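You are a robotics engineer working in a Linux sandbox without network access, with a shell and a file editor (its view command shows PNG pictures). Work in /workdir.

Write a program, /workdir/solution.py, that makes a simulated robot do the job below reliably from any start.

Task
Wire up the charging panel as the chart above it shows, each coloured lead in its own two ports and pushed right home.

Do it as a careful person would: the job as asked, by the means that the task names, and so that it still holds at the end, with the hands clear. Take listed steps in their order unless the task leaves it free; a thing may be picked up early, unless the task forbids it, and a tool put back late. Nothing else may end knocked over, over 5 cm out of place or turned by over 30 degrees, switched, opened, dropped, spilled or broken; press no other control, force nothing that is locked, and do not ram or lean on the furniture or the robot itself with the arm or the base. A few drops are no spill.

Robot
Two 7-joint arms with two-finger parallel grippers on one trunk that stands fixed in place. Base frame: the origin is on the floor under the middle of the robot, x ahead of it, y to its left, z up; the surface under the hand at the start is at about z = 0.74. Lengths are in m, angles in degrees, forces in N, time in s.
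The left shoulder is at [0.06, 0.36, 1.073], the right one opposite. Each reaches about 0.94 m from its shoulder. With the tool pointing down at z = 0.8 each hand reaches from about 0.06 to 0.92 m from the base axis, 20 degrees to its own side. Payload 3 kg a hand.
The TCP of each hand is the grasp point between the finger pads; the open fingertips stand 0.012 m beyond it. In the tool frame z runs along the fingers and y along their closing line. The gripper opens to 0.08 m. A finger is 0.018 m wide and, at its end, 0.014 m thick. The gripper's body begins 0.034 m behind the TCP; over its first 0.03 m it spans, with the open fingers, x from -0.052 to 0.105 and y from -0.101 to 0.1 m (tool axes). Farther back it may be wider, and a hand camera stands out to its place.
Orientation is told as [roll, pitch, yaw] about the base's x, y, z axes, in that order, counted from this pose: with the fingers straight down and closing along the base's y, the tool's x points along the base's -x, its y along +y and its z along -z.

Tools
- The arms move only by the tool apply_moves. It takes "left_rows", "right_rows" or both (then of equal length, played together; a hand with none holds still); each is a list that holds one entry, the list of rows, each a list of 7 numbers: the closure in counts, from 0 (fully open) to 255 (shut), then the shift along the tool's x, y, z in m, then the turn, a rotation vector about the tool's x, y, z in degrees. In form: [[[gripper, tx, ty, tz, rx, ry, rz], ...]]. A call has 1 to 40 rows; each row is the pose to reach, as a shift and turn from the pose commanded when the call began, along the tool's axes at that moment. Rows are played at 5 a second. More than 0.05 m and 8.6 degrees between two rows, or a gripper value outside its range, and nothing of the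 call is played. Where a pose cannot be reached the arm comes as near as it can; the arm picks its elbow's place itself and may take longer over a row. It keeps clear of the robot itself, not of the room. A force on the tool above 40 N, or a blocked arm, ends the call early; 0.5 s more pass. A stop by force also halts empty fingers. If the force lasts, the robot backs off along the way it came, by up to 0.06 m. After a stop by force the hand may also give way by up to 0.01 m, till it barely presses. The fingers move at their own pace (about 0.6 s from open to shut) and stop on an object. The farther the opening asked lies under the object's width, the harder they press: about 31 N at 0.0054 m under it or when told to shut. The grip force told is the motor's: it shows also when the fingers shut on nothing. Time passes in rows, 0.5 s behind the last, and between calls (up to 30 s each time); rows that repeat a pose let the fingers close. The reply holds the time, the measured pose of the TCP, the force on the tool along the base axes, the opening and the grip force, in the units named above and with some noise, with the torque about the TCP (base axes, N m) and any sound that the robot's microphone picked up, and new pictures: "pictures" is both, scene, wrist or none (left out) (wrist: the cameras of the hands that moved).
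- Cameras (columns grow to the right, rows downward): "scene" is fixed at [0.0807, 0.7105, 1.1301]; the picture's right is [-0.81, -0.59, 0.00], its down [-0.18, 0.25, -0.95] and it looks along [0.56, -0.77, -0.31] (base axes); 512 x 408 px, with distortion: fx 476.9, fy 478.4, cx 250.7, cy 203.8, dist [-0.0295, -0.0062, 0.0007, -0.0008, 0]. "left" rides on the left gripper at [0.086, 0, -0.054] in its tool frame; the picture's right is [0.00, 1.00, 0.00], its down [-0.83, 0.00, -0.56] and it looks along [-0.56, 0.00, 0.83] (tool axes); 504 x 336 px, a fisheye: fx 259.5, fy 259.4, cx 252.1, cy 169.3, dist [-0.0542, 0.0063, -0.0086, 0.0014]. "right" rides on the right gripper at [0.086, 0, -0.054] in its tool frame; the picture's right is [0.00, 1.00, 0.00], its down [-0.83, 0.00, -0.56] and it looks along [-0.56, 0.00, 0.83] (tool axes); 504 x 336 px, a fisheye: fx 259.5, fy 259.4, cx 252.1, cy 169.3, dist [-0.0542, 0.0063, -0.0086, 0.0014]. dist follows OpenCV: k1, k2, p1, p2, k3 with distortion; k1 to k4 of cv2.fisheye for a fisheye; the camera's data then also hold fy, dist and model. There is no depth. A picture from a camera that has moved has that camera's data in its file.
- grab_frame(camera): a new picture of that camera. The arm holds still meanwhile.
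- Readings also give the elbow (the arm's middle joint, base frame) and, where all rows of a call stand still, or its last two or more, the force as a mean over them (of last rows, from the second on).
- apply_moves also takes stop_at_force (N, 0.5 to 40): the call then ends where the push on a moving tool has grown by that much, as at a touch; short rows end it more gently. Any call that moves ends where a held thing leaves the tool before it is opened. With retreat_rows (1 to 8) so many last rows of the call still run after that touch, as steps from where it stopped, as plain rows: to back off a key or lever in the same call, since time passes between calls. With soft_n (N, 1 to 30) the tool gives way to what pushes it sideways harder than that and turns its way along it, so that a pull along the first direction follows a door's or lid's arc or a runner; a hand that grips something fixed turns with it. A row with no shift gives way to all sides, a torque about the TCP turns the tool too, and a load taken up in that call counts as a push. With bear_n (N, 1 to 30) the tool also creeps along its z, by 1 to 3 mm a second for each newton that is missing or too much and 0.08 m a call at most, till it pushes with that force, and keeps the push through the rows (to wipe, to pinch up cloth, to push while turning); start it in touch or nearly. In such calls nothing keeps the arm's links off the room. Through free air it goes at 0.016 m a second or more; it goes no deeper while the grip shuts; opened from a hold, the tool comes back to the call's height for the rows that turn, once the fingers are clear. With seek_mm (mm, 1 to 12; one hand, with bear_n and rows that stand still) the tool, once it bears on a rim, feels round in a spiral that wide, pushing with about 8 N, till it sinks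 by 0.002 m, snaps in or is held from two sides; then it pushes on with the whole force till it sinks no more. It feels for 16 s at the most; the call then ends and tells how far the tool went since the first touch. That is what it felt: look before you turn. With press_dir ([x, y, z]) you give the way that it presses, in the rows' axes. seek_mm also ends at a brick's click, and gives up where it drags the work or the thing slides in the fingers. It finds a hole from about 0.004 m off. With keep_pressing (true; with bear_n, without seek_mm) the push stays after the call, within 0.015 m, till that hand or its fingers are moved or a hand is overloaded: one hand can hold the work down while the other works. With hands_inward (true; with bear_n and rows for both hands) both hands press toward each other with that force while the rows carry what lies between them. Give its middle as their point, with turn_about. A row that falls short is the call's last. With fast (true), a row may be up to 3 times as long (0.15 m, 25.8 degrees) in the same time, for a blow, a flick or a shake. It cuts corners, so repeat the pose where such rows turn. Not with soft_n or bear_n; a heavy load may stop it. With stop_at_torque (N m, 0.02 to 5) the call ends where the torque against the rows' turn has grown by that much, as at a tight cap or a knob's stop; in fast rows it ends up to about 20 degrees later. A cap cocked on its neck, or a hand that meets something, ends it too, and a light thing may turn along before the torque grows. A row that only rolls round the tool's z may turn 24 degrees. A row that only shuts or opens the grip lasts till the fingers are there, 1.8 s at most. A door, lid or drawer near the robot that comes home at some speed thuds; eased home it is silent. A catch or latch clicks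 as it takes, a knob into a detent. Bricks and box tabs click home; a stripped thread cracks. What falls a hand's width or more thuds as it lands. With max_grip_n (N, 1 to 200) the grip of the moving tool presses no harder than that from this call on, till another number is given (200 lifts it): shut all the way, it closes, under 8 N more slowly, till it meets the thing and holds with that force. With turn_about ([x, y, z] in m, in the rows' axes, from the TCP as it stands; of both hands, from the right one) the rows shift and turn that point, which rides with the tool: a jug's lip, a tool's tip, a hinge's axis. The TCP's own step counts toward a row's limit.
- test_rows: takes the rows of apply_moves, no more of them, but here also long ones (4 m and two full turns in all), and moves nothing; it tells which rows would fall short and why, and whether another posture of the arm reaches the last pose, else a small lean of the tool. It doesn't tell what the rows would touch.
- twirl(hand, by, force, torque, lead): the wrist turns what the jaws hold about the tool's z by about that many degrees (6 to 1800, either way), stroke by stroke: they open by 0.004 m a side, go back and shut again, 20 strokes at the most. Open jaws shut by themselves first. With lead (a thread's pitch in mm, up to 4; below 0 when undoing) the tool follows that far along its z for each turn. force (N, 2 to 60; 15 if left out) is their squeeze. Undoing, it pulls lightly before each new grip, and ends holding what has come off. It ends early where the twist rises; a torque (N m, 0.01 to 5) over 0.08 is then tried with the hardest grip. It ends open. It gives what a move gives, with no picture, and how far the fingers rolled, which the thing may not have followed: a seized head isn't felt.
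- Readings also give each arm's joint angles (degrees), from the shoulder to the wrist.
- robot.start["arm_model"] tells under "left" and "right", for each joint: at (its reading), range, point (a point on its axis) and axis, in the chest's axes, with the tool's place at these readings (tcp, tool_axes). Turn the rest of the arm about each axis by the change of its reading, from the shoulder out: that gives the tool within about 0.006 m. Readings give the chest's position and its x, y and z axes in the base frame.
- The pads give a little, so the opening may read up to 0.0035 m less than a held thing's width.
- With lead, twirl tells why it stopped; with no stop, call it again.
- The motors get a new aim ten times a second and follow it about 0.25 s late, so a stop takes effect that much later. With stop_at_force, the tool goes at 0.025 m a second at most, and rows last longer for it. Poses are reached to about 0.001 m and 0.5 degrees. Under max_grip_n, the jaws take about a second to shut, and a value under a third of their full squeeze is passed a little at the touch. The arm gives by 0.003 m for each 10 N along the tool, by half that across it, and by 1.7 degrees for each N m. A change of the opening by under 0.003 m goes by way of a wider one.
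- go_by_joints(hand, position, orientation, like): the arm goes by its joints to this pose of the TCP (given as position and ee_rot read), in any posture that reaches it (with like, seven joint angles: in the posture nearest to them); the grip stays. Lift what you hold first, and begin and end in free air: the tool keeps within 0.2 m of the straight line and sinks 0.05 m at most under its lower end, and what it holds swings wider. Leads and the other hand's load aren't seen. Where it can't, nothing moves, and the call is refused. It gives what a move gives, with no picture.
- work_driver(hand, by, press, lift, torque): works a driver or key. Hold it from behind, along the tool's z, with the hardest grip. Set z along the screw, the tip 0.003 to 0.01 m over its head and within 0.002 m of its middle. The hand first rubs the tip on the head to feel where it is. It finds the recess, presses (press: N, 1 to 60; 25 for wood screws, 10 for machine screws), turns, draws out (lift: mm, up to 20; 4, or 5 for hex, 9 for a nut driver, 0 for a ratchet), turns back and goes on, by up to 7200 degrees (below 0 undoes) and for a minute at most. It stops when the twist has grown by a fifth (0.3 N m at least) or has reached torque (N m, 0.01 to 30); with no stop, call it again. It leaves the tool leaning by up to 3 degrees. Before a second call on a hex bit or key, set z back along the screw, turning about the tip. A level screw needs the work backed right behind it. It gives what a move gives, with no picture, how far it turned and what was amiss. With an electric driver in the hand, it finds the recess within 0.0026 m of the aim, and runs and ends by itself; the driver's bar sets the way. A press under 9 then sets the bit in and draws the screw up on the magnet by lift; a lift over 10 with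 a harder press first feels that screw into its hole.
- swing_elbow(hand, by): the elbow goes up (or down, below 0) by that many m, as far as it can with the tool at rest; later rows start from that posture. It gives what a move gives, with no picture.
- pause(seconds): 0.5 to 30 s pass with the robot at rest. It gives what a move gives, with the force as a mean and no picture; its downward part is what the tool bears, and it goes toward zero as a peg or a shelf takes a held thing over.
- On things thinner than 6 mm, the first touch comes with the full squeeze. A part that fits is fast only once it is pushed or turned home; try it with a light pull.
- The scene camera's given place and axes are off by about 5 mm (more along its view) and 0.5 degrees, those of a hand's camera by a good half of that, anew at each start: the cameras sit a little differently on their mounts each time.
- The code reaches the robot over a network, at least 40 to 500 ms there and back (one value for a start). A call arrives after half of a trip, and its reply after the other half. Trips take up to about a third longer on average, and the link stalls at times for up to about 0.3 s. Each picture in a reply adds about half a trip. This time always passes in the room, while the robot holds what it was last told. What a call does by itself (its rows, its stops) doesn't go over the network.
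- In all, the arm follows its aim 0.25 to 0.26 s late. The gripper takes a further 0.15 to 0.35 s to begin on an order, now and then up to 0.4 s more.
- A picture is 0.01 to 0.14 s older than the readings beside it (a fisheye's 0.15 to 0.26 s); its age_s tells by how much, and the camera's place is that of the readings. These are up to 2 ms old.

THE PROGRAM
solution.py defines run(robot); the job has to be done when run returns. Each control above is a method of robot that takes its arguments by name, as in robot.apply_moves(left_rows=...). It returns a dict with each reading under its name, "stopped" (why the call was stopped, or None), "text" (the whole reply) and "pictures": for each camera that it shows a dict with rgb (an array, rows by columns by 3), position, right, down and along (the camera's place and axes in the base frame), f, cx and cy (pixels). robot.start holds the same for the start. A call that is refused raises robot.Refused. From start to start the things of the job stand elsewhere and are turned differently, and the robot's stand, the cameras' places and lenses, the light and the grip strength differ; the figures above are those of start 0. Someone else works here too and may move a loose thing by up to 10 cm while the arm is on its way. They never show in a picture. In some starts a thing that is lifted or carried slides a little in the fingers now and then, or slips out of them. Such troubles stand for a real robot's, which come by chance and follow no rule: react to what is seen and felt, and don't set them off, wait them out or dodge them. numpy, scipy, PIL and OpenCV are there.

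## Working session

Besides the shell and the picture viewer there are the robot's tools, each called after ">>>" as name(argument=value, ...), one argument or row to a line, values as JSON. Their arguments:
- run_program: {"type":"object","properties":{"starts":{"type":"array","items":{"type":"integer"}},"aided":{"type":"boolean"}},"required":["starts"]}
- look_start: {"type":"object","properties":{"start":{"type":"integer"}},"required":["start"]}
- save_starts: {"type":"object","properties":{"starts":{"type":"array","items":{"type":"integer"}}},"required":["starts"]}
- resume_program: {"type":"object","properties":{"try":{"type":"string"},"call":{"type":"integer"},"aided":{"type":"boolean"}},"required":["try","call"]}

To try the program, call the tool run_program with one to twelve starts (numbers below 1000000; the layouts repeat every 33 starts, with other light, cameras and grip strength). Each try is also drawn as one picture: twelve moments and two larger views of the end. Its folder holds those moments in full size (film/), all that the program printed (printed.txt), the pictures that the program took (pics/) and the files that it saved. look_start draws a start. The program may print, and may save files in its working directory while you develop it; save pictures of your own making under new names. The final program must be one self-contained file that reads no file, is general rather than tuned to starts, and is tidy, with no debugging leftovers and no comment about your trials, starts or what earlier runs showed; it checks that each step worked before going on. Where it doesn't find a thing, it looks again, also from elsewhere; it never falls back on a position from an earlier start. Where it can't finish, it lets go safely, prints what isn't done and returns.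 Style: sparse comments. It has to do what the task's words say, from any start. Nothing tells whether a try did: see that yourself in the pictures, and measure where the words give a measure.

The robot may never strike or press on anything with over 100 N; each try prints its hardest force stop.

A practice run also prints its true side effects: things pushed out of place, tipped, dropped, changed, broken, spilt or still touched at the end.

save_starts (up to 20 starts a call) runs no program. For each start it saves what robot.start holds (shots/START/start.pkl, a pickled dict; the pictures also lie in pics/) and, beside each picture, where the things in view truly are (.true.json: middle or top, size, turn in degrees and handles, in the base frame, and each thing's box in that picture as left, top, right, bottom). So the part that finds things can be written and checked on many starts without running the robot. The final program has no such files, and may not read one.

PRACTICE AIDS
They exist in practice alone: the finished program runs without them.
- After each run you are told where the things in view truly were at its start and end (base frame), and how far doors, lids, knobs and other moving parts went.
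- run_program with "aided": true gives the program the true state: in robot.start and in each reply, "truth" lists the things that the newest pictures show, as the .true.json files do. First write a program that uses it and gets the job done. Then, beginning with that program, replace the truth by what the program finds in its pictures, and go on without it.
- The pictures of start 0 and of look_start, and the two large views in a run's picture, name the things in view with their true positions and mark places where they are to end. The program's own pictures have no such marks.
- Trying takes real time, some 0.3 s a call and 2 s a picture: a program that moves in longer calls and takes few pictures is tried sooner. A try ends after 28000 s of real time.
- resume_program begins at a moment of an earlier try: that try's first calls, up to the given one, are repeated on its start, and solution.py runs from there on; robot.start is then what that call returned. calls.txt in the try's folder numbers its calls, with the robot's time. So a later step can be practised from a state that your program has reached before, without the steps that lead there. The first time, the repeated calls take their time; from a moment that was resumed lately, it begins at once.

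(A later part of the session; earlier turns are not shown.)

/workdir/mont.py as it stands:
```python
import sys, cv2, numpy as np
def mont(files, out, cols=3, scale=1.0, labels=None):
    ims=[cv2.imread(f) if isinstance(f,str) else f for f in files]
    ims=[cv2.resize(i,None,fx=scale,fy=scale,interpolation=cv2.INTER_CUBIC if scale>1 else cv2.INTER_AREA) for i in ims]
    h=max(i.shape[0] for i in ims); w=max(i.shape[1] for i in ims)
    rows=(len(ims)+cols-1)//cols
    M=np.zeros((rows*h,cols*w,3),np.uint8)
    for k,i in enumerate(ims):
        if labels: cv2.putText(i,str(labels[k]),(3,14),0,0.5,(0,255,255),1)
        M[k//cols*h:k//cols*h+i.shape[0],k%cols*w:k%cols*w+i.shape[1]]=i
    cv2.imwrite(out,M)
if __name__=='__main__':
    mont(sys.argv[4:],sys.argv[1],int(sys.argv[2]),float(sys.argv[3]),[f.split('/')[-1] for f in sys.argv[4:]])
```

View /workdir/v/a.png

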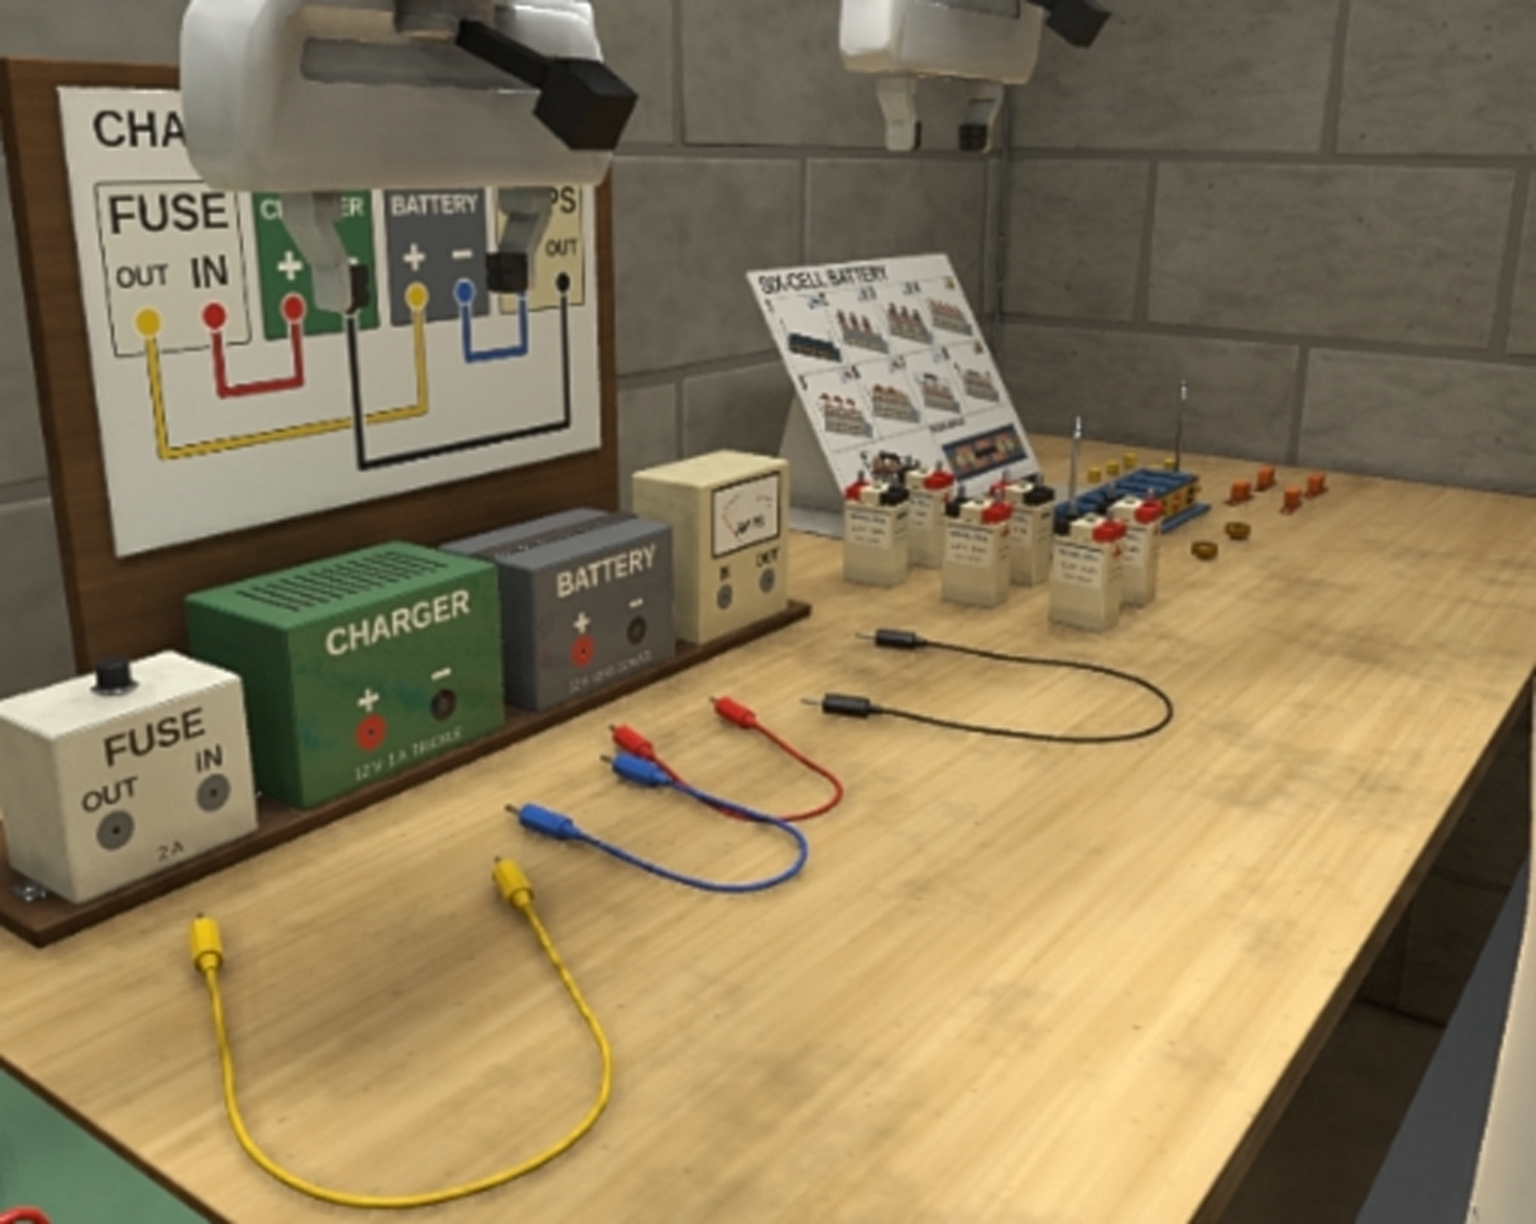

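View /workdir/v/b.png

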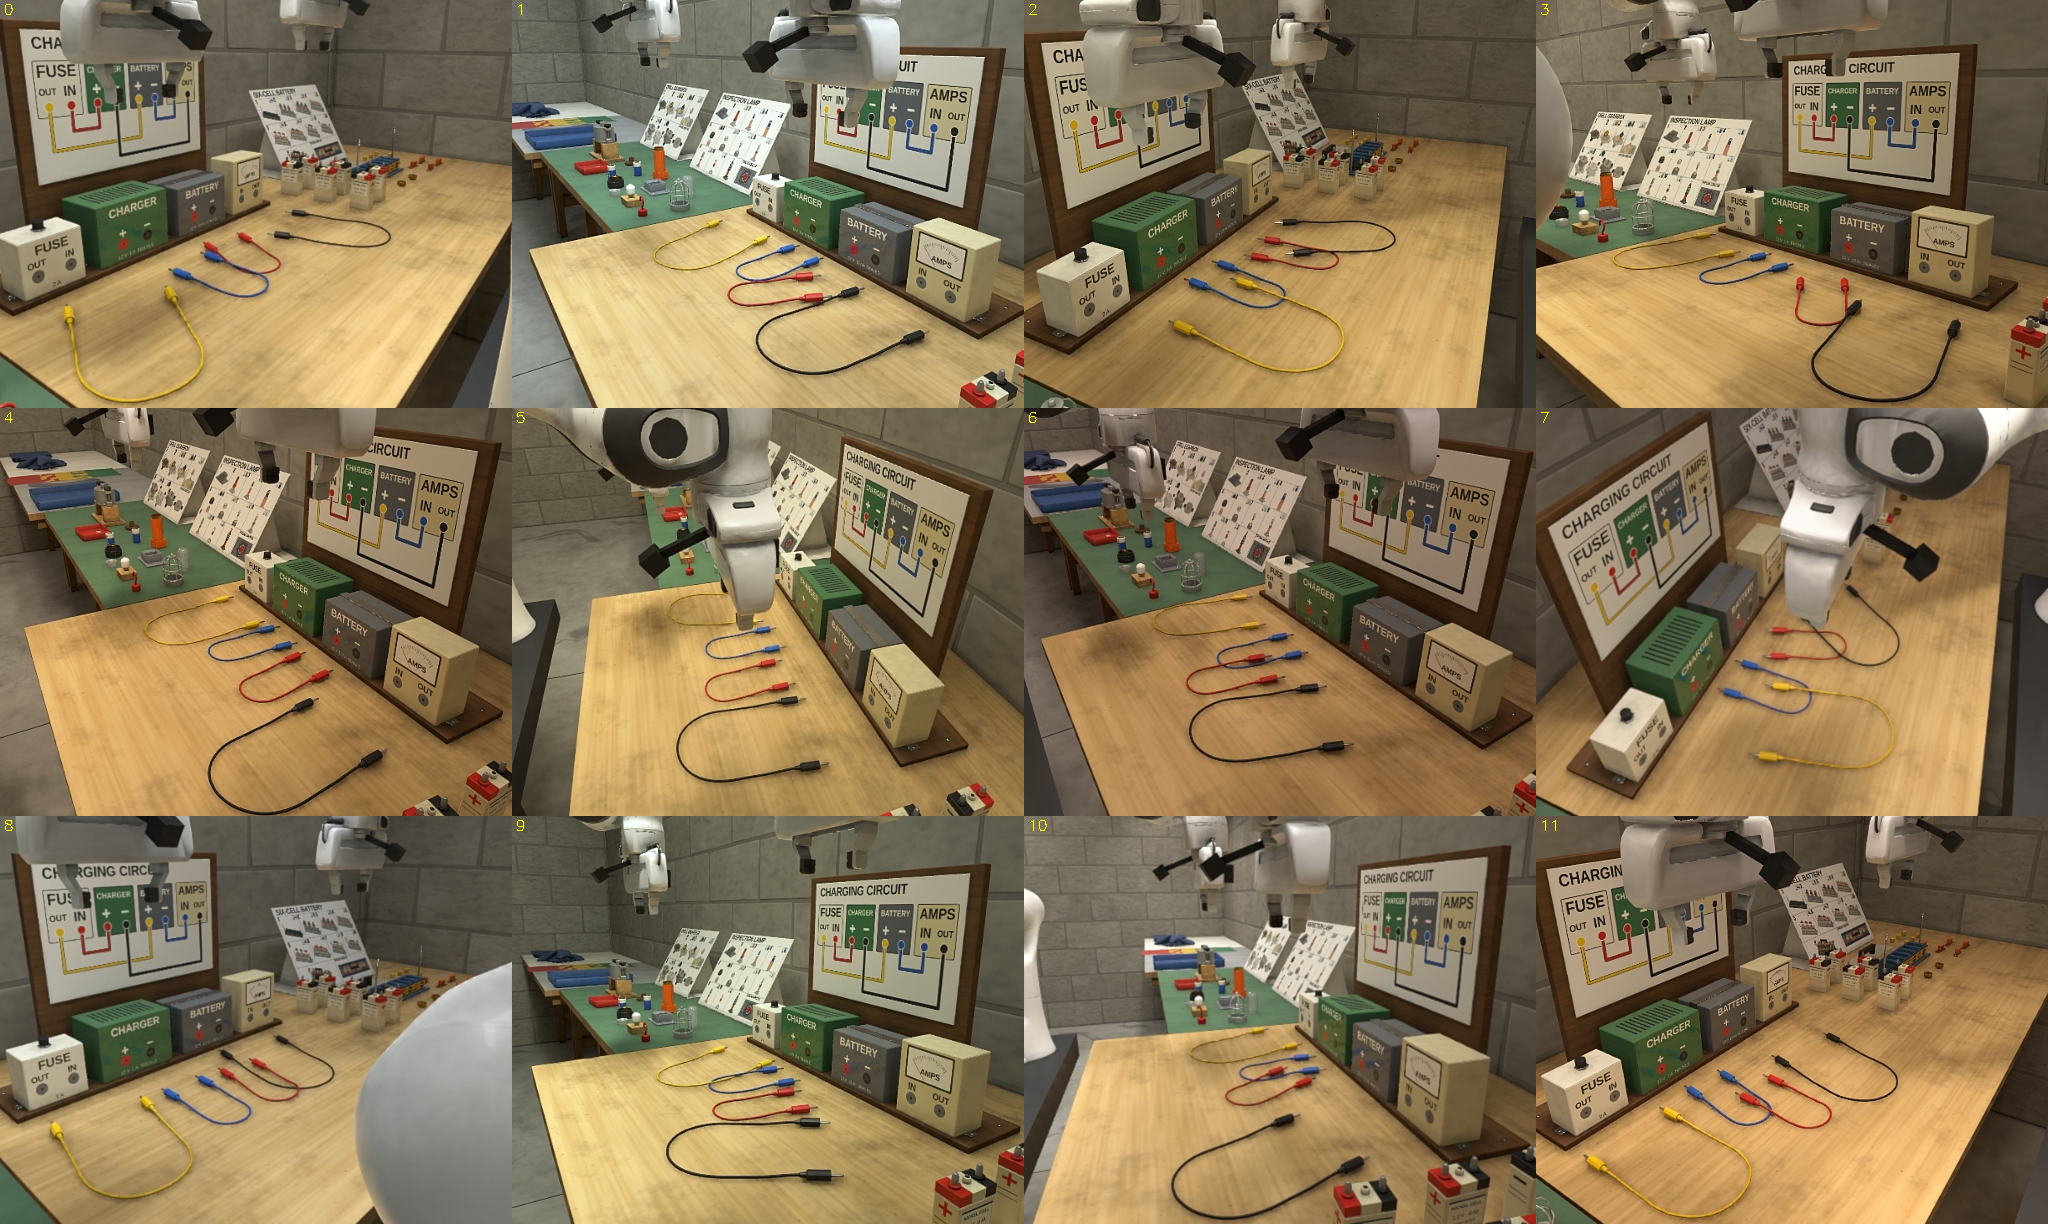

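```bash
cd /workdir; python3 -c "
from mont import *
mont(['shots/%d/pics/000_scene.png'%i for i in range(12,24)],'v/a.png',4,1,list(range(12,24)))
mont(['shots/%d/pics/000_scene.png'%i for i in range(24,33)],'v/b.png',4,1,list(range(24,33)))
mont(['shots/%d/pics/000_%s.png'%(i,c) for i in range(8) for c in ('right','left')],'v/c.png',4,1,[i for i in range(8) for c in 'ab'])
"
python3 - <<'E'
import pickle, json, numpy as np
for i in range(33):
    d=pickle.load(open(f'/workdir/shots/{i}/start.pkl','rb'))
    th={}
    for c in ('scene','left','right'):
        for t in json.load(open(f'/workdir/shots/{i}/pics/000_{c}.true.json'))['things']:
            th[(t['name'],tuple(t['centre']))]=t
    print(i,d['left_position'],d['left_ee_rot'],d['right_position'],d['right_ee_rot'],d['chest position'], d['chest axes'][0], {c:(p['rgb'].shape[:2],p['f'],p['model']) for c,p in d['pictures'].items()})
    print('    ',[(t['name'][:3],*t['centre'],t['yaw'],t['tilt']) for t in th.values() if 'plug' in t['name']])
    print('    ',[(t['name'],*t['centre']) for t in th.values() if 'plug' not in t['name'] and 'lead' not in t['name']])
E
```

```text
0 [0.5685, 0.2845, 1.0722] [0.0, 0.0, 0.0] [0.5759, -0.1657, 1.1366] [0.0, 0.0, 0.0] [-0.0, 0.0002, 1.0732] [1.0, 0.0004, 0.0] {'scene': ((408, 512), 476.9, 'radial'), 'right': ((336, 504), 259.5, 'fisheye'), 'left': ((336, 504), 259.5, 'fisheye')}
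     [('red', 0.681, 0.039, 0.747, 69.0, 90), ('red', 0.659, -0.044, 0.747, 70.0, 90), ('yel', 0.68, 0.36, 0.747, 61.0, 90), ('yel', 0.605, 0.224, 0.747, 61.0, 90), ('blu', 0.644, 0.163, 0.747, 90.0, 90), ('blu', 0.65, 0.074, 0.747, 86.0, 90), ('bla', 0.605, -0.098, 0.747, 108.0, 90), ('bla', 0.653, -0.246, 0.747, 108.0, 90)]
     [('wire guard', 0.61, 0.54, 0.783), ('swivel hook', 0.505, 0.545, 0.767), ('wet cell', 0.55, -0.402, 0.792), ('wet cell', 0.655, -0.402, 0.792)]
1 [0.5223, 0.2594, 1.1407] [0.0, 0.0, 0.0] [0.5636, -0.2039, 1.0902] [0.0, 0.0, 0.0] [-0.0001, 0.0, 1.0729] [1.0, 0.0004, 0.0] {'scene': ((408, 512), 466.1, 'radial'), 'right': ((336, 504), 259.5, 'fisheye'), 'left': ((336, 504), 259.5, 'fisheye')}
     [('red', 0.7, -0.027, 0.747, 67.0, 90), ('red', 0.664, -0.099, 0.747, 65.0, 90), ('yel', 0.682, 0.323, 0.747, 107.0, 90), ('yel', 0.727, 0.174, 0.747, 107.0, 90), ('blu', 0.749, 0.099, 0.747, 90.0, 90), ('blu', 0.752, 0.019, 0.747, 94.0, 90), ('bla', 0.732, -0.118, 0.747, 85.0, 90), ('bla', 0.718, -0.273, 0.747, 85.0, 90)]
     [('wet cell', 0.6, -0.452, 0.792), ('wet cell', 0.705, -0.452, 0.792)]
2 [0.592, 0.2882, 1.0711] [0.0, 0.0, 0.0] [0.6282, -0.1767, 1.0727] [0.0, 0.0, 0.0] [0.0001, 0.0, 1.0731] [1.0, 0.0004, 0.0] {'scene': ((408, 512), 472.9, 'radial'), 'right': ((336, 504), 259.5, 'fisheye'), 'left': ((336, 504), 259.5, 'fisheye')}
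     [('red', 0.645, -0.01, 0.747, 98.0, 90), ('red', 0.656, -0.089, 0.747, 98.0, 90), ('yel', 0.64, 0.242, 0.747, 83.0, 90), ('yel', 0.621, 0.087, 0.748, 83.0, 89), ('blu', 0.696, 0.126, 0.747, 84.0, 90), ('blu', 0.687, 0.046, 0.747, 84.0, 90), ('bla', 0.577, -0.061, 0.748, 124.0, 89), ('bla', 0.663, -0.191, 0.747, 123.0, 90)]
     [('wire guard', 0.61, 0.49, 0.783), ('swivel hook', 0.505, 0.495, 0.767), ('wet cell', 0.655, -0.452, 0.792), ('wet cell', 0.55, -0.452, 0.792)]
3 [0.6152, 0.1914, 1.074] [0.0, 0.0, 0.0] [0.4747, -0.2594, 1.1149] [0.0, 0.0, 0.0] [0.0001, 0.0001, 1.0731] [1.0, 0.0004, 0.0] {'scene': ((408, 512), 496.3, 'radial'), 'right': ((336, 504), 259.5, 'fisheye'), 'left': ((336, 504), 259.5, 'fisheye')}
     [('red', 0.672, -0.081, 0.747, 130.0, 90), ('red', 0.723, -0.143, 0.747, 130.0, 90), ('yel', 0.74, 0.287, 0.747, 71.0, 90), ('yel', 0.69, 0.139, 0.747, 71.0, 90), ('blu', 0.725, 0.077, 0.747, 79.0, 90), ('blu', 0.71, -0.002, 0.747, 79.0, 90), ('bla', 0.659, -0.216, 0.747, 105.0, 90), ('bla', 0.7, -0.366, 0.747, 105.0, 90)]
     [('wire guard', 0.66, 0.44, 0.783), ('swivel hook', 0.555, 0.445, 0.767), ('wet cell', 0.6, -0.502, 0.792)]
4 [0.5122, 0.2309, 1.1094] [0.0, 0.0, 0.0] [0.548, -0.2865, 1.1543] [0.0, 0.0, 0.0] [-0.0001, 0.0, 1.0731] [1.0, 0.0, 0.0] {'scene': ((408, 512), 474.0, 'radial'), 'right': ((336, 504), 259.5, 'fisheye'), 'left': ((336, 504), 259.5, 'fisheye')}
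     [('red', 0.733, -0.053, 0.747, 97.0, 90), ('red', 0.742, -0.132, 0.747, 97.0, 90), ('yel', 0.731, 0.265, 0.747, 90.0, 90), ('yel', 0.73, 0.109, 0.747, 90.0, 90), ('blu', 0.748, 0.073, 0.747, 85.0, 90), ('blu', 0.741, -0.007, 0.747, 85.0, 90), ('bla', 0.664, -0.19, 0.747, 95.0, 90), ('bla', 0.677, -0.345, 0.747, 95.0, 90)]
     [('swivel hook', 0.555, 0.445, 0.767), ('wire guard', 0.66, 0.44, 0.783), ('wet cell', 0.6, -0.503, 0.792)]
5 [0.4775, 0.2499, 1.0685] [0.0, 0.0, 0.0] [0.5411, -0.1944, 1.0662] [0.0, 0.0, 0.0] [0.0002, 0.0, 1.0731] [1.0, 0.0004, 0.0] {'scene': ((408, 512), 411.9, 'radial'), 'right': ((336, 504), 259.5, 'fisheye'), 'left': ((336, 504), 259.5, 'fisheye')}
     [('red', 0.669, 0.044, 0.747, 92.0, 90), ('red', 0.672, -0.036, 0.747, 92.0, 90), ('yel', 0.712, 0.366, 0.747, 76.0, 90), ('yel', 0.674, 0.215, 0.747, 76.0, 90), ('blu', 0.696, 0.171, 0.747, 88.0, 90), ('blu', 0.694, 0.091, 0.747, 88.0, 90), ('bla', 0.676, -0.08, 0.747, 83.0, 90), ('bla', 0.658, -0.235, 0.747, 83.0, 90)]
     [('wet cell', 0.6, -0.402, 0.792), ('wet cell', 0.705, -0.402, 0.792), ('wet cell', 0.6, -0.487, 0.792), ('wet cell', 0.705, -0.487, 0.792)]
6 [0.4064, 0.058, 1.0536] [0.0, 0.0, 0.0] [0.5556, -0.3406, 1.1352] [0.0, 0.0, 0.0] [0.0002, 0.0001, 1.073] [1.0, 0.0, 0.0] {'scene': ((408, 512), 474.4, 'radial'), 'right': ((336, 504), 259.5, 'fisheye'), 'left': ((336, 504), 259.5, 'fisheye')}
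     [('red', 0.584, -0.066, 0.748, 77.0, 89), ('red', 0.565, -0.144, 0.747, 76.0, 90), ('yel', 0.697, 0.206, 0.747, 71.0, 90), ('yel', 0.646, 0.059, 0.747, 71.0, 90), ('blu', 0.672, -0.018, 0.747, 78.0, 90), ('blu', 0.655, -0.096, 0.747, 78.0, 90), ('bla', 0.614, -0.208, 0.747, 68.0, 90), ('bla', 0.555, -0.352, 0.747, 68.0, 90)]
     [('swivel hook', 0.505, 0.345, 0.767), ('wet cell', 0.55, -0.603, 0.792), ('wet cell', 0.655, -0.602, 0.792), ('wire guard', 0.61, 0.34, 0.783)]
7 [0.4848, 0.2289, 1.1277] [0.0, 0.0, 0.0] [0.5113, -0.1453, 1.1342] [0.0, 0.0, 0.0] [-0.0001, 0.0001, 1.073] [1.0, 0.0, 0.0] {'scene': ((408, 512), 455.8, 'radial'), 'right': ((336, 504), 259.5, 'fisheye'), 'left': ((336, 504), 259.5, 'fisheye')}
     [('red', 0.656, 0.035, 0.747, 111.0, 90), ('red', 0.684, -0.04, 0.747, 111.0, 90), ('yel', 0.579, 0.259, 0.747, 104.0, 90), ('yel', 0.617, 0.107, 0.748, 104.0, 89), ('blu', 0.701, 0.157, 0.747, 90.0, 90), ('blu', 0.702, 0.077, 0.747, 90.0, 90), ('bla', 0.658, -0.118, 0.748, 54.0, 89), ('bla', 0.569, -0.247, 0.747, 54.0, 90)]
     [('wet cell', 0.55, -0.403, 0.792)]
8 [0.5329, 0.2924, 1.12] [0.0, 0.0, 0.0] [0.5752, -0.2671, 1.1022] [0.0, 0.0, 0.0] [-0.0001, -0.0001, 1.0729] [1.0, 0.0, 0.0] {'scene': ((408, 512), 476.5, 'radial'), 'right': ((336, 504), 259.5, 'fisheye'), 'left': ((336, 504), 259.5, 'fisheye')}
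     [('red', 0.681, -0.006, 0.747, 80.0, 90), ('red', 0.667, -0.085, 0.747, 80.0, 90), ('yel', 0.727, 0.328, 0.747, 78.0, 90), ('yel', 0.695, 0.176, 0.747, 78.0, 90), ('blu', 0.691, 0.127, 0.747, 87.0, 90), ('blu', 0.687, 0.047, 0.747, 87.0, 90), ('bla', 0.751, -0.072, 0.747, 78.0, 90), ('bla', 0.719, -0.225, 0.747, 78.0, 90)]
     [('wet cell', 0.6, -0.453, 0.792), ('wet cell', 0.705, -0.452, 0.792), ('wet cell', 0.6, -0.537, 0.792), ('swivel hook', 0.555, 0.495, 0.767)]
9 [0.5161, 0.157, 1.0916] [0.0, 0.0, 0.0] [0.5754, -0.3948, 1.1473] [0.0, 0.0, 0.0] [-0.0001, 0.0, 1.0731] [1.0, 0.0, 0.0] {'scene': ((408, 512), 451.7, 'radial'), 'right': ((336, 504), 259.5, 'fisheye'), 'left': ((336, 504), 259.5, 'fisheye')}
     [('red', 0.689, -0.159, 0.747, 76.0, 90), ('red', 0.669, -0.237, 0.747, 76.0, 90), ('yel', 0.692, 0.157, 0.747, 108.0, 90), ('yel', 0.74, 0.008, 0.747, 106.0, 90), ('blu', 0.729, -0.035, 0.748, 81.0, 89), ('blu', 0.719, -0.115, 0.747, 83.0, 90), ('bla', 0.653, -0.289, 0.747, 58.0, 90), ('bla', 0.57, -0.421, 0.747, 58.0, 90)]
     [('swivel hook', 0.555, 0.345, 0.767), ('wire guard', 0.66, 0.34, 0.783), ('wet cell', 0.6, -0.603, 0.792), ('bulb', 0.56, 0.45, 0.773)]
10 [0.4987, 0.1857, 1.0803] [0.0, 0.0, 0.0] [0.5469, -0.2059, 1.0686] [0.0, 0.0, 0.0] [-0.0001, -0.0001, 1.073] [1.0, 0.0004, 0.0] {'scene': ((408, 512), 450.5, 'radial'), 'right': ((336, 504), 259.5, 'fisheye'), 'left': ((336, 504), 259.5, 'fisheye')}
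     [('red', 0.615, 0.065, 0.747, 117.0, 90), ('red', 0.651, -0.007, 0.747, 117.0, 90), ('yel', 0.647, 0.354, 0.747, 107.0, 90), ('yel', 0.693, 0.205, 0.747, 107.0, 90), ('blu', 0.694, 0.122, 0.747, 85.0, 90), ('blu', 0.687, 0.043, 0.747, 85.0, 90), ('bla', 0.571, -0.143, 0.747, 110.0, 90), ('bla', 0.623, -0.29, 0.747, 110.0, 90)]
     [('wet cell', 0.55, -0.452, 0.792), ('wet cell', 0.655, -0.452, 0.792), ('wet cell', 0.76, -0.452, 0.792), ('wet cell', 0.55, -0.537, 0.792)]
11 [0.5252, 0.2685, 1.1361] [0.0, 0.0, 0.0] [0.5009, -0.1908, 1.1236] [0.0, 0.0, 0.0] [0.0002, 0.0, 1.0731] [1.0, 0.0, 0.0] {'scene': ((408, 512), 493.5, 'radial'), 'right': ((336, 504), 259.5, 'fisheye'), 'left': ((336, 504), 259.5, 'fisheye')}
     [('red', 0.647, 0.085, 0.747, 86.0, 90), ('red', 0.641, 0.005, 0.747, 86.0, 90), ('yel', 0.733, 0.354, 0.747, 89.0, 90), ('yel', 0.729, 0.198, 0.747, 89.0, 90), ('blu', 0.743, 0.126, 0.747, 80.0, 90), ('blu', 0.729, 0.047, 0.747, 80.0, 90), ('bla', 0.673, -0.063, 0.747, 76.0, 90), ('bla', 0.636, -0.214, 0.747, 76.0, 90)]
     [('wet cell', 0.6, -0.453, 0.792), ('swivel hook', 0.555, 0.495, 0.767), ('wire guard', 0.66, 0.49, 0.783)]
12 [0.5083, 0.2061, 1.1175] [0.0, 0.0, 0.0] [0.5761, -0.2663, 1.0932] [0.0, 0.0, 0.0] [0.0001, -0.0, 1.073] [1.0, 0.0004, 0.0] {'scene': ((408, 512), 478.2, 'radial'), 'right': ((336, 504), 259.5, 'fisheye'), 'left': ((336, 504), 259.5, 'fisheye')}
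     [('red', 0.643, -0.014, 0.747, 64.0, 90), ('red', 0.604, -0.084, 0.747, 61.0, 90), ('yel', 0.673, 0.296, 0.747, 54.0, 90), ('yel', 0.582, 0.169, 0.747, 54.0, 90), ('blu', 0.675, 0.114, 0.747, 85.0, 90), ('blu', 0.67, 0.034, 0.747, 83.0, 90), ('bla', 0.587, -0.149, 0.747, 107.0, 90), ('bla', 0.631, -0.299, 0.747, 107.0, 90)]
     [('wet cell', 0.55, -0.452, 0.792), ('wet cell', 0.655, -0.452, 0.792), ('wet cell', 0.76, -0.452, 0.792), ('wet cell', 0.55, -0.537, 0.792)]
13 [0.5153, 0.2934, 1.1058] [0.0, 0.0, 0.0] [0.6345, -0.1663, 1.0491] [0.0, 0.0, 0.0] [0.0001, -0.0001, 1.0731] [1.0, 0.0, 0.0] {'scene': ((408, 512), 538.0, 'radial'), 'right': ((336, 504), 259.5, 'fisheye'), 'left': ((336, 504), 259.5, 'fisheye')}
     [('red', 0.689, -0.008, 0.747, 70.0, 90), ('red', 0.661, -0.083, 0.747, 69.0, 90), ('yel', 0.66, 0.315, 0.747, 91.0, 90), ('yel', 0.661, 0.159, 0.747, 91.0, 90), ('blu', 0.645, 0.114, 0.747, 116.0, 90), ('blu', 0.68, 0.043, 0.748, 111.0, 89), ('bla', 0.698, -0.16, 0.747, 54.0, 90), ('bla', 0.607, -0.286, 0.747, 54.0, 90)]
     [('wet cell', 0.655, -0.452, 0.792), ('wet cell', 0.55, -0.453, 0.792), ('wire guard', 0.61, 0.49, 0.783), ('swivel hook', 0.505, 0.495, 0.767)]
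14 [0.525, 0.182, 1.1309] [0.0, 0.0, 0.0] [0.5399, -0.3294, 1.1197] [0.0, 0.0, 0.0] [-0.0001, -0.0001, 1.0729] [1.0, 0.0, 0.0] {'scene': ((408, 512), 488.9, 'radial'), 'right': ((336, 504), 259.5, 'fisheye'), 'left': ((336, 504), 259.5, 'fisheye')}
     [('red', 0.736, -0.112, 0.747, 88.0, 90), ('red', 0.733, -0.192, 0.747, 88.0, 90), ('yel', 0.698, 0.226, 0.747, 102.0, 90), ('yel', 0.73, 0.073, 0.747, 102.0, 90), ('blu', 0.688, 0.026, 0.747, 111.0, 90), ('blu', 0.717, -0.049, 0.747, 111.0, 90), ('bla', 0.704, -0.27, 0.747, 98.0, 90), ('bla', 0.725, -0.425, 0.747, 98.0, 90)]
     [('wet cell', 0.6, -0.553, 0.792), ('swivel hook', 0.555, 0.395, 0.767), ('wet cell', 0.705, -0.552, 0.792), ('wire guard', 0.66, 0.39, 0.783)]
15 [0.4053, 0.0659, 1.0857] [0.0, 0.0, 0.1] [0.51, -0.2789, 1.1439] [0.0, 0.0, 0.0] [0.0, 0.0, 1.073] [1.0, 0.0004, 0.0] {'scene': ((408, 512), 473.2, 'radial'), 'right': ((336, 504), 259.5, 'fisheye'), 'left': ((336, 504), 259.5, 'fisheye')}
     [('red', 0.602, -0.083, 0.747, 101.0, 90), ('red', 0.617, -0.162, 0.747, 101.0, 90), ('yel', 0.695, 0.172, 0.747, 91.0, 90), ('yel', 0.7, 0.016, 0.747, 90.0, 90), ('blu', 0.706, 0.061, 0.747, 89.0, 90), ('blu', 0.705, -0.019, 0.747, 89.0, 90), ('bla', 0.674, -0.318, 0.747, 92.0, 90), ('bla', 0.678, -0.474, 0.747, 92.0, 90)]
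     [('swivel hook', 0.505, 0.345, 0.767)]
16 [0.6012, 0.1378, 1.1292] [0.0, 0.0, 0.0] [0.5493, -0.3539, 1.0675] [0.0, 0.0, 0.0] [-0.0, 0.0001, 1.073] [1.0, 0.0, 0.0] {'scene': ((408, 512), 461.1, 'radial'), 'right': ((336, 504), 259.5, 'fisheye'), 'left': ((336, 504), 259.5, 'fisheye')}
     [('red', 0.712, -0.148, 0.747, 99.0, 90), ('red', 0.724, -0.227, 0.747, 99.0, 90), ('yel', 0.707, 0.192, 0.747, 84.0, 90), ('yel', 0.692, 0.037, 0.747, 84.0, 90), ('blu', 0.695, -0.008, 0.747, 86.0, 90), ('blu', 0.689, -0.088, 0.747, 86.0, 90), ('bla', 0.74, -0.265, 0.747, 87.0, 90), ('bla', 0.731, -0.421, 0.747, 87.0, 90)]
     [('wet cell', 0.6, -0.603, 0.792), ('wet cell', 0.705, -0.602, 0.792), ('wire guard', 0.66, 0.34, 0.783), ('swivel hook', 0.555, 0.345, 0.767)]
17 [0.5164, 0.2018, 1.1406] [0.0, 0.0, 0.0] [0.6666, -0.1979, 1.0668] [0.0, 0.0, 0.0] [-0.0001, -0.0001, 1.0729] [1.0, 0.0, 0.0] {'scene': ((408, 512), 538.0, 'radial'), 'right': ((336, 504), 259.5, 'fisheye'), 'left': ((336, 504), 259.5, 'fisheye')}
     [('red', 0.653, 0.069, 0.747, 90.0, 90), ('red', 0.648, 0.011, 0.747, 97.0, 90), ('yel', 0.723, 0.342, 0.747, 97.0, 90), ('yel', 0.741, 0.187, 0.747, 97.0, 90), ('blu', 0.753, 0.103, 0.747, 92.0, 90), ('blu', 0.755, 0.023, 0.747, 92.0, 90), ('bla', 0.749, -0.04, 0.747, 84.0, 90), ('bla', 0.73, -0.195, 0.747, 83.0, 90)]
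     [('wet cell', 0.705, -0.452, 0.792), ('wet cell', 0.6, -0.453, 0.792), ('wet cell', 0.81, -0.452, 0.792), ('wet cell', 0.705, -0.537, 0.792)]
18 [0.6436, 0.1903, 1.1004] [0.0, 0.0, 0.1] [0.5811, -0.3426, 1.0786] [0.0, 0.0, 0.0] [-0.0, 0.0001, 1.0729] [1.0, 0.0004, 0.0] {'scene': ((408, 512), 471.5, 'radial'), 'right': ((336, 504), 259.5, 'fisheye'), 'left': ((336, 504), 259.5, 'fisheye')}
     [('red', 0.658, -0.106, 0.747, 104.0, 90), ('red', 0.678, -0.183, 0.747, 104.0, 90), ('yel', 0.575, 0.133, 0.747, 102.0, 90), ('yel', 0.608, -0.02, 0.747, 102.0, 90), ('blu', 0.694, 0.025, 0.747, 85.0, 90), ('blu', 0.686, -0.055, 0.747, 85.0, 90), ('bla', 0.692, -0.282, 0.747, 91.0, 90), ('bla', 0.695, -0.438, 0.747, 91.0, 90)]
     [('wet cell', 0.55, -0.552, 0.792), ('wet cell', 0.655, -0.552, 0.792), ('wire guard', 0.61, 0.39, 0.783), ('wet cell', 0.76, -0.552, 0.792)]
19 [0.6002, 0.2512, 1.0586] [0.0, 0.0, 0.0] [0.5158, -0.3396, 1.1426] [-0.1, 0.0, 0.0] [-0.0001, 0.0001, 1.0731] [1.0, 0.0, 0.0] {'scene': ((408, 512), 455.7, 'radial'), 'right': ((336, 504), 259.5, 'fisheye'), 'left': ((336, 504), 259.5, 'fisheye')}
     [('red', 0.715, -0.095, 0.747, 87.0, 90), ('red', 0.71, -0.175, 0.747, 87.0, 90), ('yel', 0.703, 0.243, 0.747, 91.0, 90), ('yel', 0.706, 0.087, 0.747, 91.0, 90), ('blu', 0.712, 0.02, 0.747, 116.0, 90), ('blu', 0.748, -0.052, 0.747, 117.0, 90), ('bla', 0.674, -0.239, 0.747, 70.0, 90), ('bla', 0.621, -0.386, 0.747, 70.0, 90)]
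     [('wire guard', 0.66, 0.39, 0.783), ('swivel hook', 0.555, 0.395, 0.767), ('lamp globe', 0.725, 0.475, 0.774), ('bulb', 0.56, 0.5, 0.773)]
20 [0.5769, 0.1982, 1.1547] [0.0, 0.0, 0.0] [0.5334, -0.2728, 1.0946] [0.0, 0.0, 0.0] [-0.0, -0.0, 1.0729] [1.0, 0.0, 0.0] {'scene': ((408, 512), 516.9, 'radial'), 'right': ((336, 504), 259.5, 'fisheye'), 'left': ((336, 504), 259.5, 'fisheye')}
     [('red', 0.66, -0.068, 0.747, 114.0, 90), ('red', 0.692, -0.142, 0.747, 114.0, 90), ('yel', 0.719, 0.273, 0.747, 77.0, 90), ('yel', 0.683, 0.121, 0.747, 77.0, 90), ('blu', 0.713, 0.073, 0.747, 70.0, 90), ('blu', 0.686, -0.002, 0.747, 70.0, 90), ('bla', 0.663, -0.205, 0.747, 122.0, 90), ('bla', 0.746, -0.337, 0.747, 122.0, 90)]
     [('wet cell', 0.6, -0.503, 0.792), ('wet cell', 0.705, -0.502, 0.792), ('wet cell', 0.6, -0.587, 0.792)]
21 [0.5458, 0.2318, 1.1357] [0.0, 0.0, 0.0] [0.5616, -0.2624, 1.0641] [0.0, 0.0, 0.0] [0.0, 0.0001, 1.0729] [1.0, 0.0004, 0.0] {'scene': ((408, 512), 450.4, 'radial'), 'right': ((336, 504), 259.5, 'fisheye'), 'left': ((336, 504), 259.5, 'fisheye')}
     [('red', 0.704, -0.071, 0.747, 84.0, 90), ('red', 0.695, -0.15, 0.747, 84.0, 90), ('yel', 0.718, 0.281, 0.747, 90.0, 90), ('yel', 0.718, 0.125, 0.747, 90.0, 90), ('blu', 0.719, 0.063, 0.747, 72.0, 90), ('blu', 0.694, -0.013, 0.747, 72.0, 90), ('bla', 0.724, -0.227, 0.747, 88.0, 90), ('bla', 0.718, -0.383, 0.747, 88.0, 90)]
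     [('wet cell', 0.6, -0.502, 0.792), ('wet cell', 0.705, -0.502, 0.792), ('wet cell', 0.6, -0.587, 0.792), ('wire guard', 0.66, 0.44, 0.783)]
22 [0.6457, 0.2067, 1.1305] [0.0, 0.0, 0.0] [0.5387, -0.2848, 1.0716] [0.0, 0.0, 0.0] [0.0001, -0.0001, 1.073] [1.0, 0.0, 0.0] {'scene': ((408, 512), 495.6, 'radial'), 'right': ((336, 504), 259.5, 'fisheye'), 'left': ((336, 504), 259.5, 'fisheye')}
     [('red', 0.676, -0.134, 0.747, 85.0, 90), ('red', 0.695, -0.198, 0.747, 89.0, 90), ('yel', 0.678, 0.207, 0.747, 97.0, 90), ('yel', 0.697, 0.052, 0.747, 97.0, 90), ('blu', 0.715, -0.001, 0.747, 100.0, 90), ('blu', 0.732, -0.078, 0.747, 96.0, 90), ('bla', 0.708, -0.275, 0.747, 104.0, 90), ('bla', 0.745, -0.427, 0.747, 104.0, 90)]
     [('wet cell', 0.6, -0.553, 0.792), ('wire guard', 0.66, 0.39, 0.783), ('wet cell', 0.705, -0.552, 0.792), ('swivel hook', 0.555, 0.395, 0.767)]
23 [0.5218, 0.2769, 1.1238] [0.0, 0.0, 0.0] [0.6457, -0.1654, 1.0685] [0.0, 0.0, 0.0] [-0.0001, -0.0, 1.0728] [1.0, 0.0, 0.0] {'scene': ((408, 512), 478.4, 'radial'), 'right': ((336, 504), 259.5, 'fisheye'), 'left': ((336, 504), 259.5, 'fisheye')}
     [('red', 0.727, 0.036, 0.747, 97.0, 90), ('red', 0.737, -0.044, 0.747, 97.0, 90), ('yel', 0.659, 0.356, 0.747, 105.0, 90), ('yel', 0.7, 0.206, 0.747, 105.0, 90), ('blu', 0.743, 0.159, 0.747, 95.0, 90), ('blu', 0.75, 0.079, 0.747, 95.0, 90), ('bla', 0.611, -0.104, 0.747, 119.0, 90), ('bla', 0.686, -0.241, 0.747, 119.0, 90)]
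     [('wet cell', 0.6, -0.403, 0.792), ('wet cell', 0.705, -0.402, 0.792), ('wet cell', 0.81, -0.402, 0.792), ('wet cell', 0.6, -0.487, 0.792)]
24 [0.6063, 0.3408, 1.0541] [0.0, 0.0, 0.0] [0.5301, -0.1653, 1.0817] [0.0, 0.0, 0.0] [-0.0001, 0.0, 1.073] [1.0, 0.0, 0.0] {'scene': ((408, 512), 464.3, 'radial'), 'right': ((336, 504), 259.5, 'fisheye'), 'left': ((336, 504), 259.5, 'fisheye')}
     [('red', 0.617, 0.087, 0.747, 91.0, 90), ('red', 0.619, 0.007, 0.747, 91.0, 90), ('yel', 0.694, 0.284, 0.747, 60.0, 90), ('yel', 0.617, 0.148, 0.747, 60.0, 90), ('blu', 0.682, 0.2, 0.747, 101.0, 90), ('blu', 0.698, 0.122, 0.747, 101.0, 90), ('bla', 0.556, -0.147, 0.747, 112.0, 90), ('bla', 0.615, -0.291, 0.747, 112.0, 90)]
     [('wire guard', 0.61, 0.49, 0.783), ('swivel hook', 0.505, 0.495, 0.767), ('lamp globe', 0.675, 0.575, 0.774), ('bulb', 0.51, 0.6, 0.773)]
25 [0.6791, 0.141, 1.0762] [0.0, 0.0, 0.0] [0.5681, -0.2504, 1.0714] [0.0, 0.0, 0.0] [-0.0002, 0.0, 1.0729] [1.0, 0.0004, 0.0] {'scene': ((408, 512), 481.4, 'radial'), 'right': ((336, 504), 259.5, 'fisheye'), 'left': ((336, 504), 259.5, 'fisheye')}
     [('red', 0.692, -0.1, 0.747, 95.0, 90), ('red', 0.699, -0.179, 0.747, 95.0, 90), ('yel', 0.675, 0.127, 0.747, 68.0, 90), ('yel', 0.617, -0.018, 0.747, 68.0, 89), ('blu', 0.685, 0.016, 0.747, 94.0, 90), ('blu', 0.69, -0.064, 0.747, 94.0, 90), ('bla', 0.585, -0.219, 0.747, 93.0, 90), ('bla', 0.593, -0.375, 0.747, 93.0, 90)]
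     [('wire guard', 0.61, 0.39, 0.783), ('wet cell', 0.55, -0.552, 0.792), ('wet cell', 0.655, -0.552, 0.792), ('lamp globe', 0.675, 0.475, 0.774)]
26 [0.512, 0.3516, 1.1473] [0.0, 0.0, 0.0] [0.6419, -0.2122, 1.1332] [0.0, 0.0, 0.0] [-0.0, 0.0001, 1.0731] [1.0, 0.0, 0.0] {'scene': ((408, 512), 479.2, 'radial'), 'right': ((336, 504), 259.5, 'fisheye'), 'left': ((336, 504), 259.5, 'fisheye')}
     [('red', 0.674, 0.038, 0.747, 96.0, 90), ('red', 0.682, -0.042, 0.747, 96.0, 90), ('yel', 0.751, 0.412, 0.747, 74.0, 90), ('yel', 0.707, 0.263, 0.747, 74.0, 90), ('blu', 0.679, 0.161, 0.747, 126.0, 90), ('blu', 0.726, 0.096, 0.747, 126.0, 90), ('bla', 0.692, -0.083, 0.747, 84.0, 90), ('bla', 0.676, -0.238, 0.747, 84.0, 90)]
     [('wet cell', 0.6, -0.403, 0.792), ('wet cell', 0.705, -0.402, 0.792), ('wet cell', 0.81, -0.402, 0.792), ('swivel hook', 0.555, 0.545, 0.767)]
27 [0.6192, 0.2114, 1.1044] [0.0, 0.0, 0.1] [0.5396, -0.1923, 1.0476] [0.0, 0.0, 0.0] [-0.0, 0.0, 1.0729] [1.0, 0.0004, 0.0] {'scene': ((408, 512), 530.8, 'radial'), 'right': ((336, 504), 259.5, 'fisheye'), 'left': ((336, 504), 259.5, 'fisheye')}
     [('red', 0.739, -0.077, 0.747, 91.0, 90), ('red', 0.74, -0.157, 0.747, 91.0, 90), ('yel', 0.684, 0.289, 0.747, 101.0, 90), ('yel', 0.712, 0.135, 0.747, 99.0, 90), ('blu', 0.712, 0.081, 0.747, 69.0, 90), ('blu', 0.683, 0.006, 0.747, 69.0, 90), ('bla', 0.662, -0.097, 0.748, 117.0, 89), ('bla', 0.732, -0.237, 0.747, 117.0, 90)]
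     [('wire guard', 0.66, 0.44, 0.783), ('wet cell', 0.6, -0.502, 0.792), ('swivel hook', 0.555, 0.445, 0.767), ('wet cell', 0.705, -0.502, 0.792)]
28 [0.5458, 0.2568, 1.049] [0.0, 0.0, 0.0] [0.5693, -0.2073, 1.1346] [0.0, 0.0, 0.0] [0.0001, -0.0, 1.073] [1.0, 0.0, 0.0] {'scene': ((408, 512), 472.3, 'radial'), 'right': ((336, 504), 259.5, 'fisheye'), 'left': ((336, 504), 259.5, 'fisheye')}
     [('red', 0.587, 0.128, 0.747, 72.0, 90), ('red', 0.562, 0.052, 0.747, 72.0, 90), ('yel', 0.646, 0.366, 0.747, 92.0, 90), ('yel', 0.652, 0.21, 0.747, 92.0, 90), ('blu', 0.675, 0.093, 0.747, 97.0, 90), ('blu', 0.684, 0.013, 0.747, 97.0, 90), ('bla', 0.607, -0.096, 0.747, 92.0, 90), ('bla', 0.613, -0.252, 0.747, 92.0, 90)]
     [('wet cell', 0.55, -0.403, 0.792), ('wire guard', 0.61, 0.54, 0.783), ('wet cell', 0.655, -0.402, 0.792), ('swivel hook', 0.505, 0.545, 0.767)]
29 [0.5738, 0.2288, 1.0767] [0.0, 0.0, 0.0] [0.5512, -0.2868, 1.0603] [0.0, 0.0, 0.0] [-0.0001, 0.0002, 1.073] [1.0, 0.0, 0.0] {'scene': ((408, 512), 538.0, 'radial'), 'right': ((336, 504), 259.5, 'fisheye'), 'left': ((336, 504), 259.5, 'fisheye')}
     [('red', 0.661, -0.06, 0.748, 64.0, 90), ('red', 0.63, -0.131, 0.747, 66.0, 90), ('yel', 0.671, 0.188, 0.747, 96.0, 90), ('yel', 0.669, 0.031, 0.747, 95.0, 90), ('blu', 0.673, 0.076, 0.747, 98.0, 90), ('blu', 0.683, -0.004, 0.747, 97.0, 90), ('bla', 0.661, -0.225, 0.747, 99.0, 90), ('bla', 0.684, -0.379, 0.747, 99.0, 90)]
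     [('wet cell', 0.55, -0.503, 0.792), ('wet cell', 0.655, -0.502, 0.792), ('wire guard', 0.61, 0.44, 0.783), ('swivel hook', 0.505, 0.445, 0.767)]
30 [0.462, 0.2422, 1.0629] [0.0, 0.0, 0.0] [0.5811, -0.1713, 1.1226] [0.0, 0.0, 0.0] [-0.0, 0.0001, 1.073] [1.0, 0.0004, 0.0] {'scene': ((408, 512), 463.6, 'radial'), 'right': ((336, 504), 259.5, 'fisheye'), 'left': ((336, 504), 259.5, 'fisheye')}
     [('red', 0.576, 0.124, 0.747, 116.0, 90), ('red', 0.614, 0.053, 0.747, 113.0, 90), ('yel', 0.697, 0.427, 0.747, 89.0, 90), ('yel', 0.693, 0.271, 0.747, 89.0, 90), ('blu', 0.656, 0.165, 0.747, 115.0, 90), ('blu', 0.69, 0.092, 0.747, 115.0, 90), ('bla', 0.695, -0.027, 0.747, 58.0, 90), ('bla', 0.611, -0.159, 0.747, 57.0, 90)]
     [('wet cell', 0.55, -0.402, 0.792), ('wet cell', 0.655, -0.402, 0.792), ('swivel hook', 0.505, 0.545, 0.767), ('wire guard', 0.61, 0.54, 0.783)]
31 [0.5176, 0.1868, 1.0487] [0.0, 0.0, -0.1] [0.5049, -0.2327, 1.0829] [0.0, 0.0, 0.0] [-0.0001, -0.0001, 1.0729] [1.0, 0.0, 0.0] {'scene': ((408, 512), 469.1, 'radial'), 'right': ((336, 504), 259.5, 'fisheye'), 'left': ((336, 504), 259.5, 'fisheye')}
     [('red', 0.62, -0.119, 0.747, 93.0, 90), ('red', 0.624, -0.199, 0.747, 93.0, 90), ('yel', 0.671, 0.255, 0.747, 98.0, 90), ('yel', 0.694, 0.101, 0.747, 98.0, 90), ('blu', 0.67, 0.015, 0.747, 81.0, 90), ('blu', 0.658, -0.064, 0.747, 81.0, 90), ('bla', 0.649, -0.255, 0.747, 104.0, 90), ('bla', 0.687, -0.406, 0.747, 104.0, 90)]
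     [('wire guard', 0.61, 0.39, 0.783), ('swivel hook', 0.505, 0.395, 0.767), ('bulb', 0.51, 0.5, 0.773), ('lamp globe', 0.675, 0.475, 0.774)]
32 [0.6007, 0.2308, 1.0546] [0.0, 0.0, 0.0] [0.5722, -0.2955, 1.0905] [0.0, 0.0, 0.0] [0.0002, 0.0001, 1.0728] [1.0, 0.0, 0.0] {'scene': ((408, 512), 463.0, 'radial'), 'right': ((336, 504), 259.5, 'fisheye'), 'left': ((336, 504), 259.5, 'fisheye')}
     [('red', 0.686, -0.067, 0.747, 83.0, 90), ('red', 0.633, -0.148, 0.747, 72.0, 90), ('yel', 0.683, 0.285, 0.747, 108.0, 90), ('yel', 0.732, 0.137, 0.747, 108.0, 90), ('blu', 0.68, 0.068, 0.747, 105.0, 90), ('blu', 0.701, -0.01, 0.747, 105.0, 90), ('bla', 0.725, -0.229, 0.747, 55.0, 90), ('bla', 0.634, -0.357, 0.747, 54.0, 90)]
     [('wire guard', 0.66, 0.44, 0.783), ('wet cell', 0.6, -0.503, 0.792), ('swivel hook', 0.555, 0.445, 0.767), ('wet cell', 0.705, -0.502, 0.792)]
```

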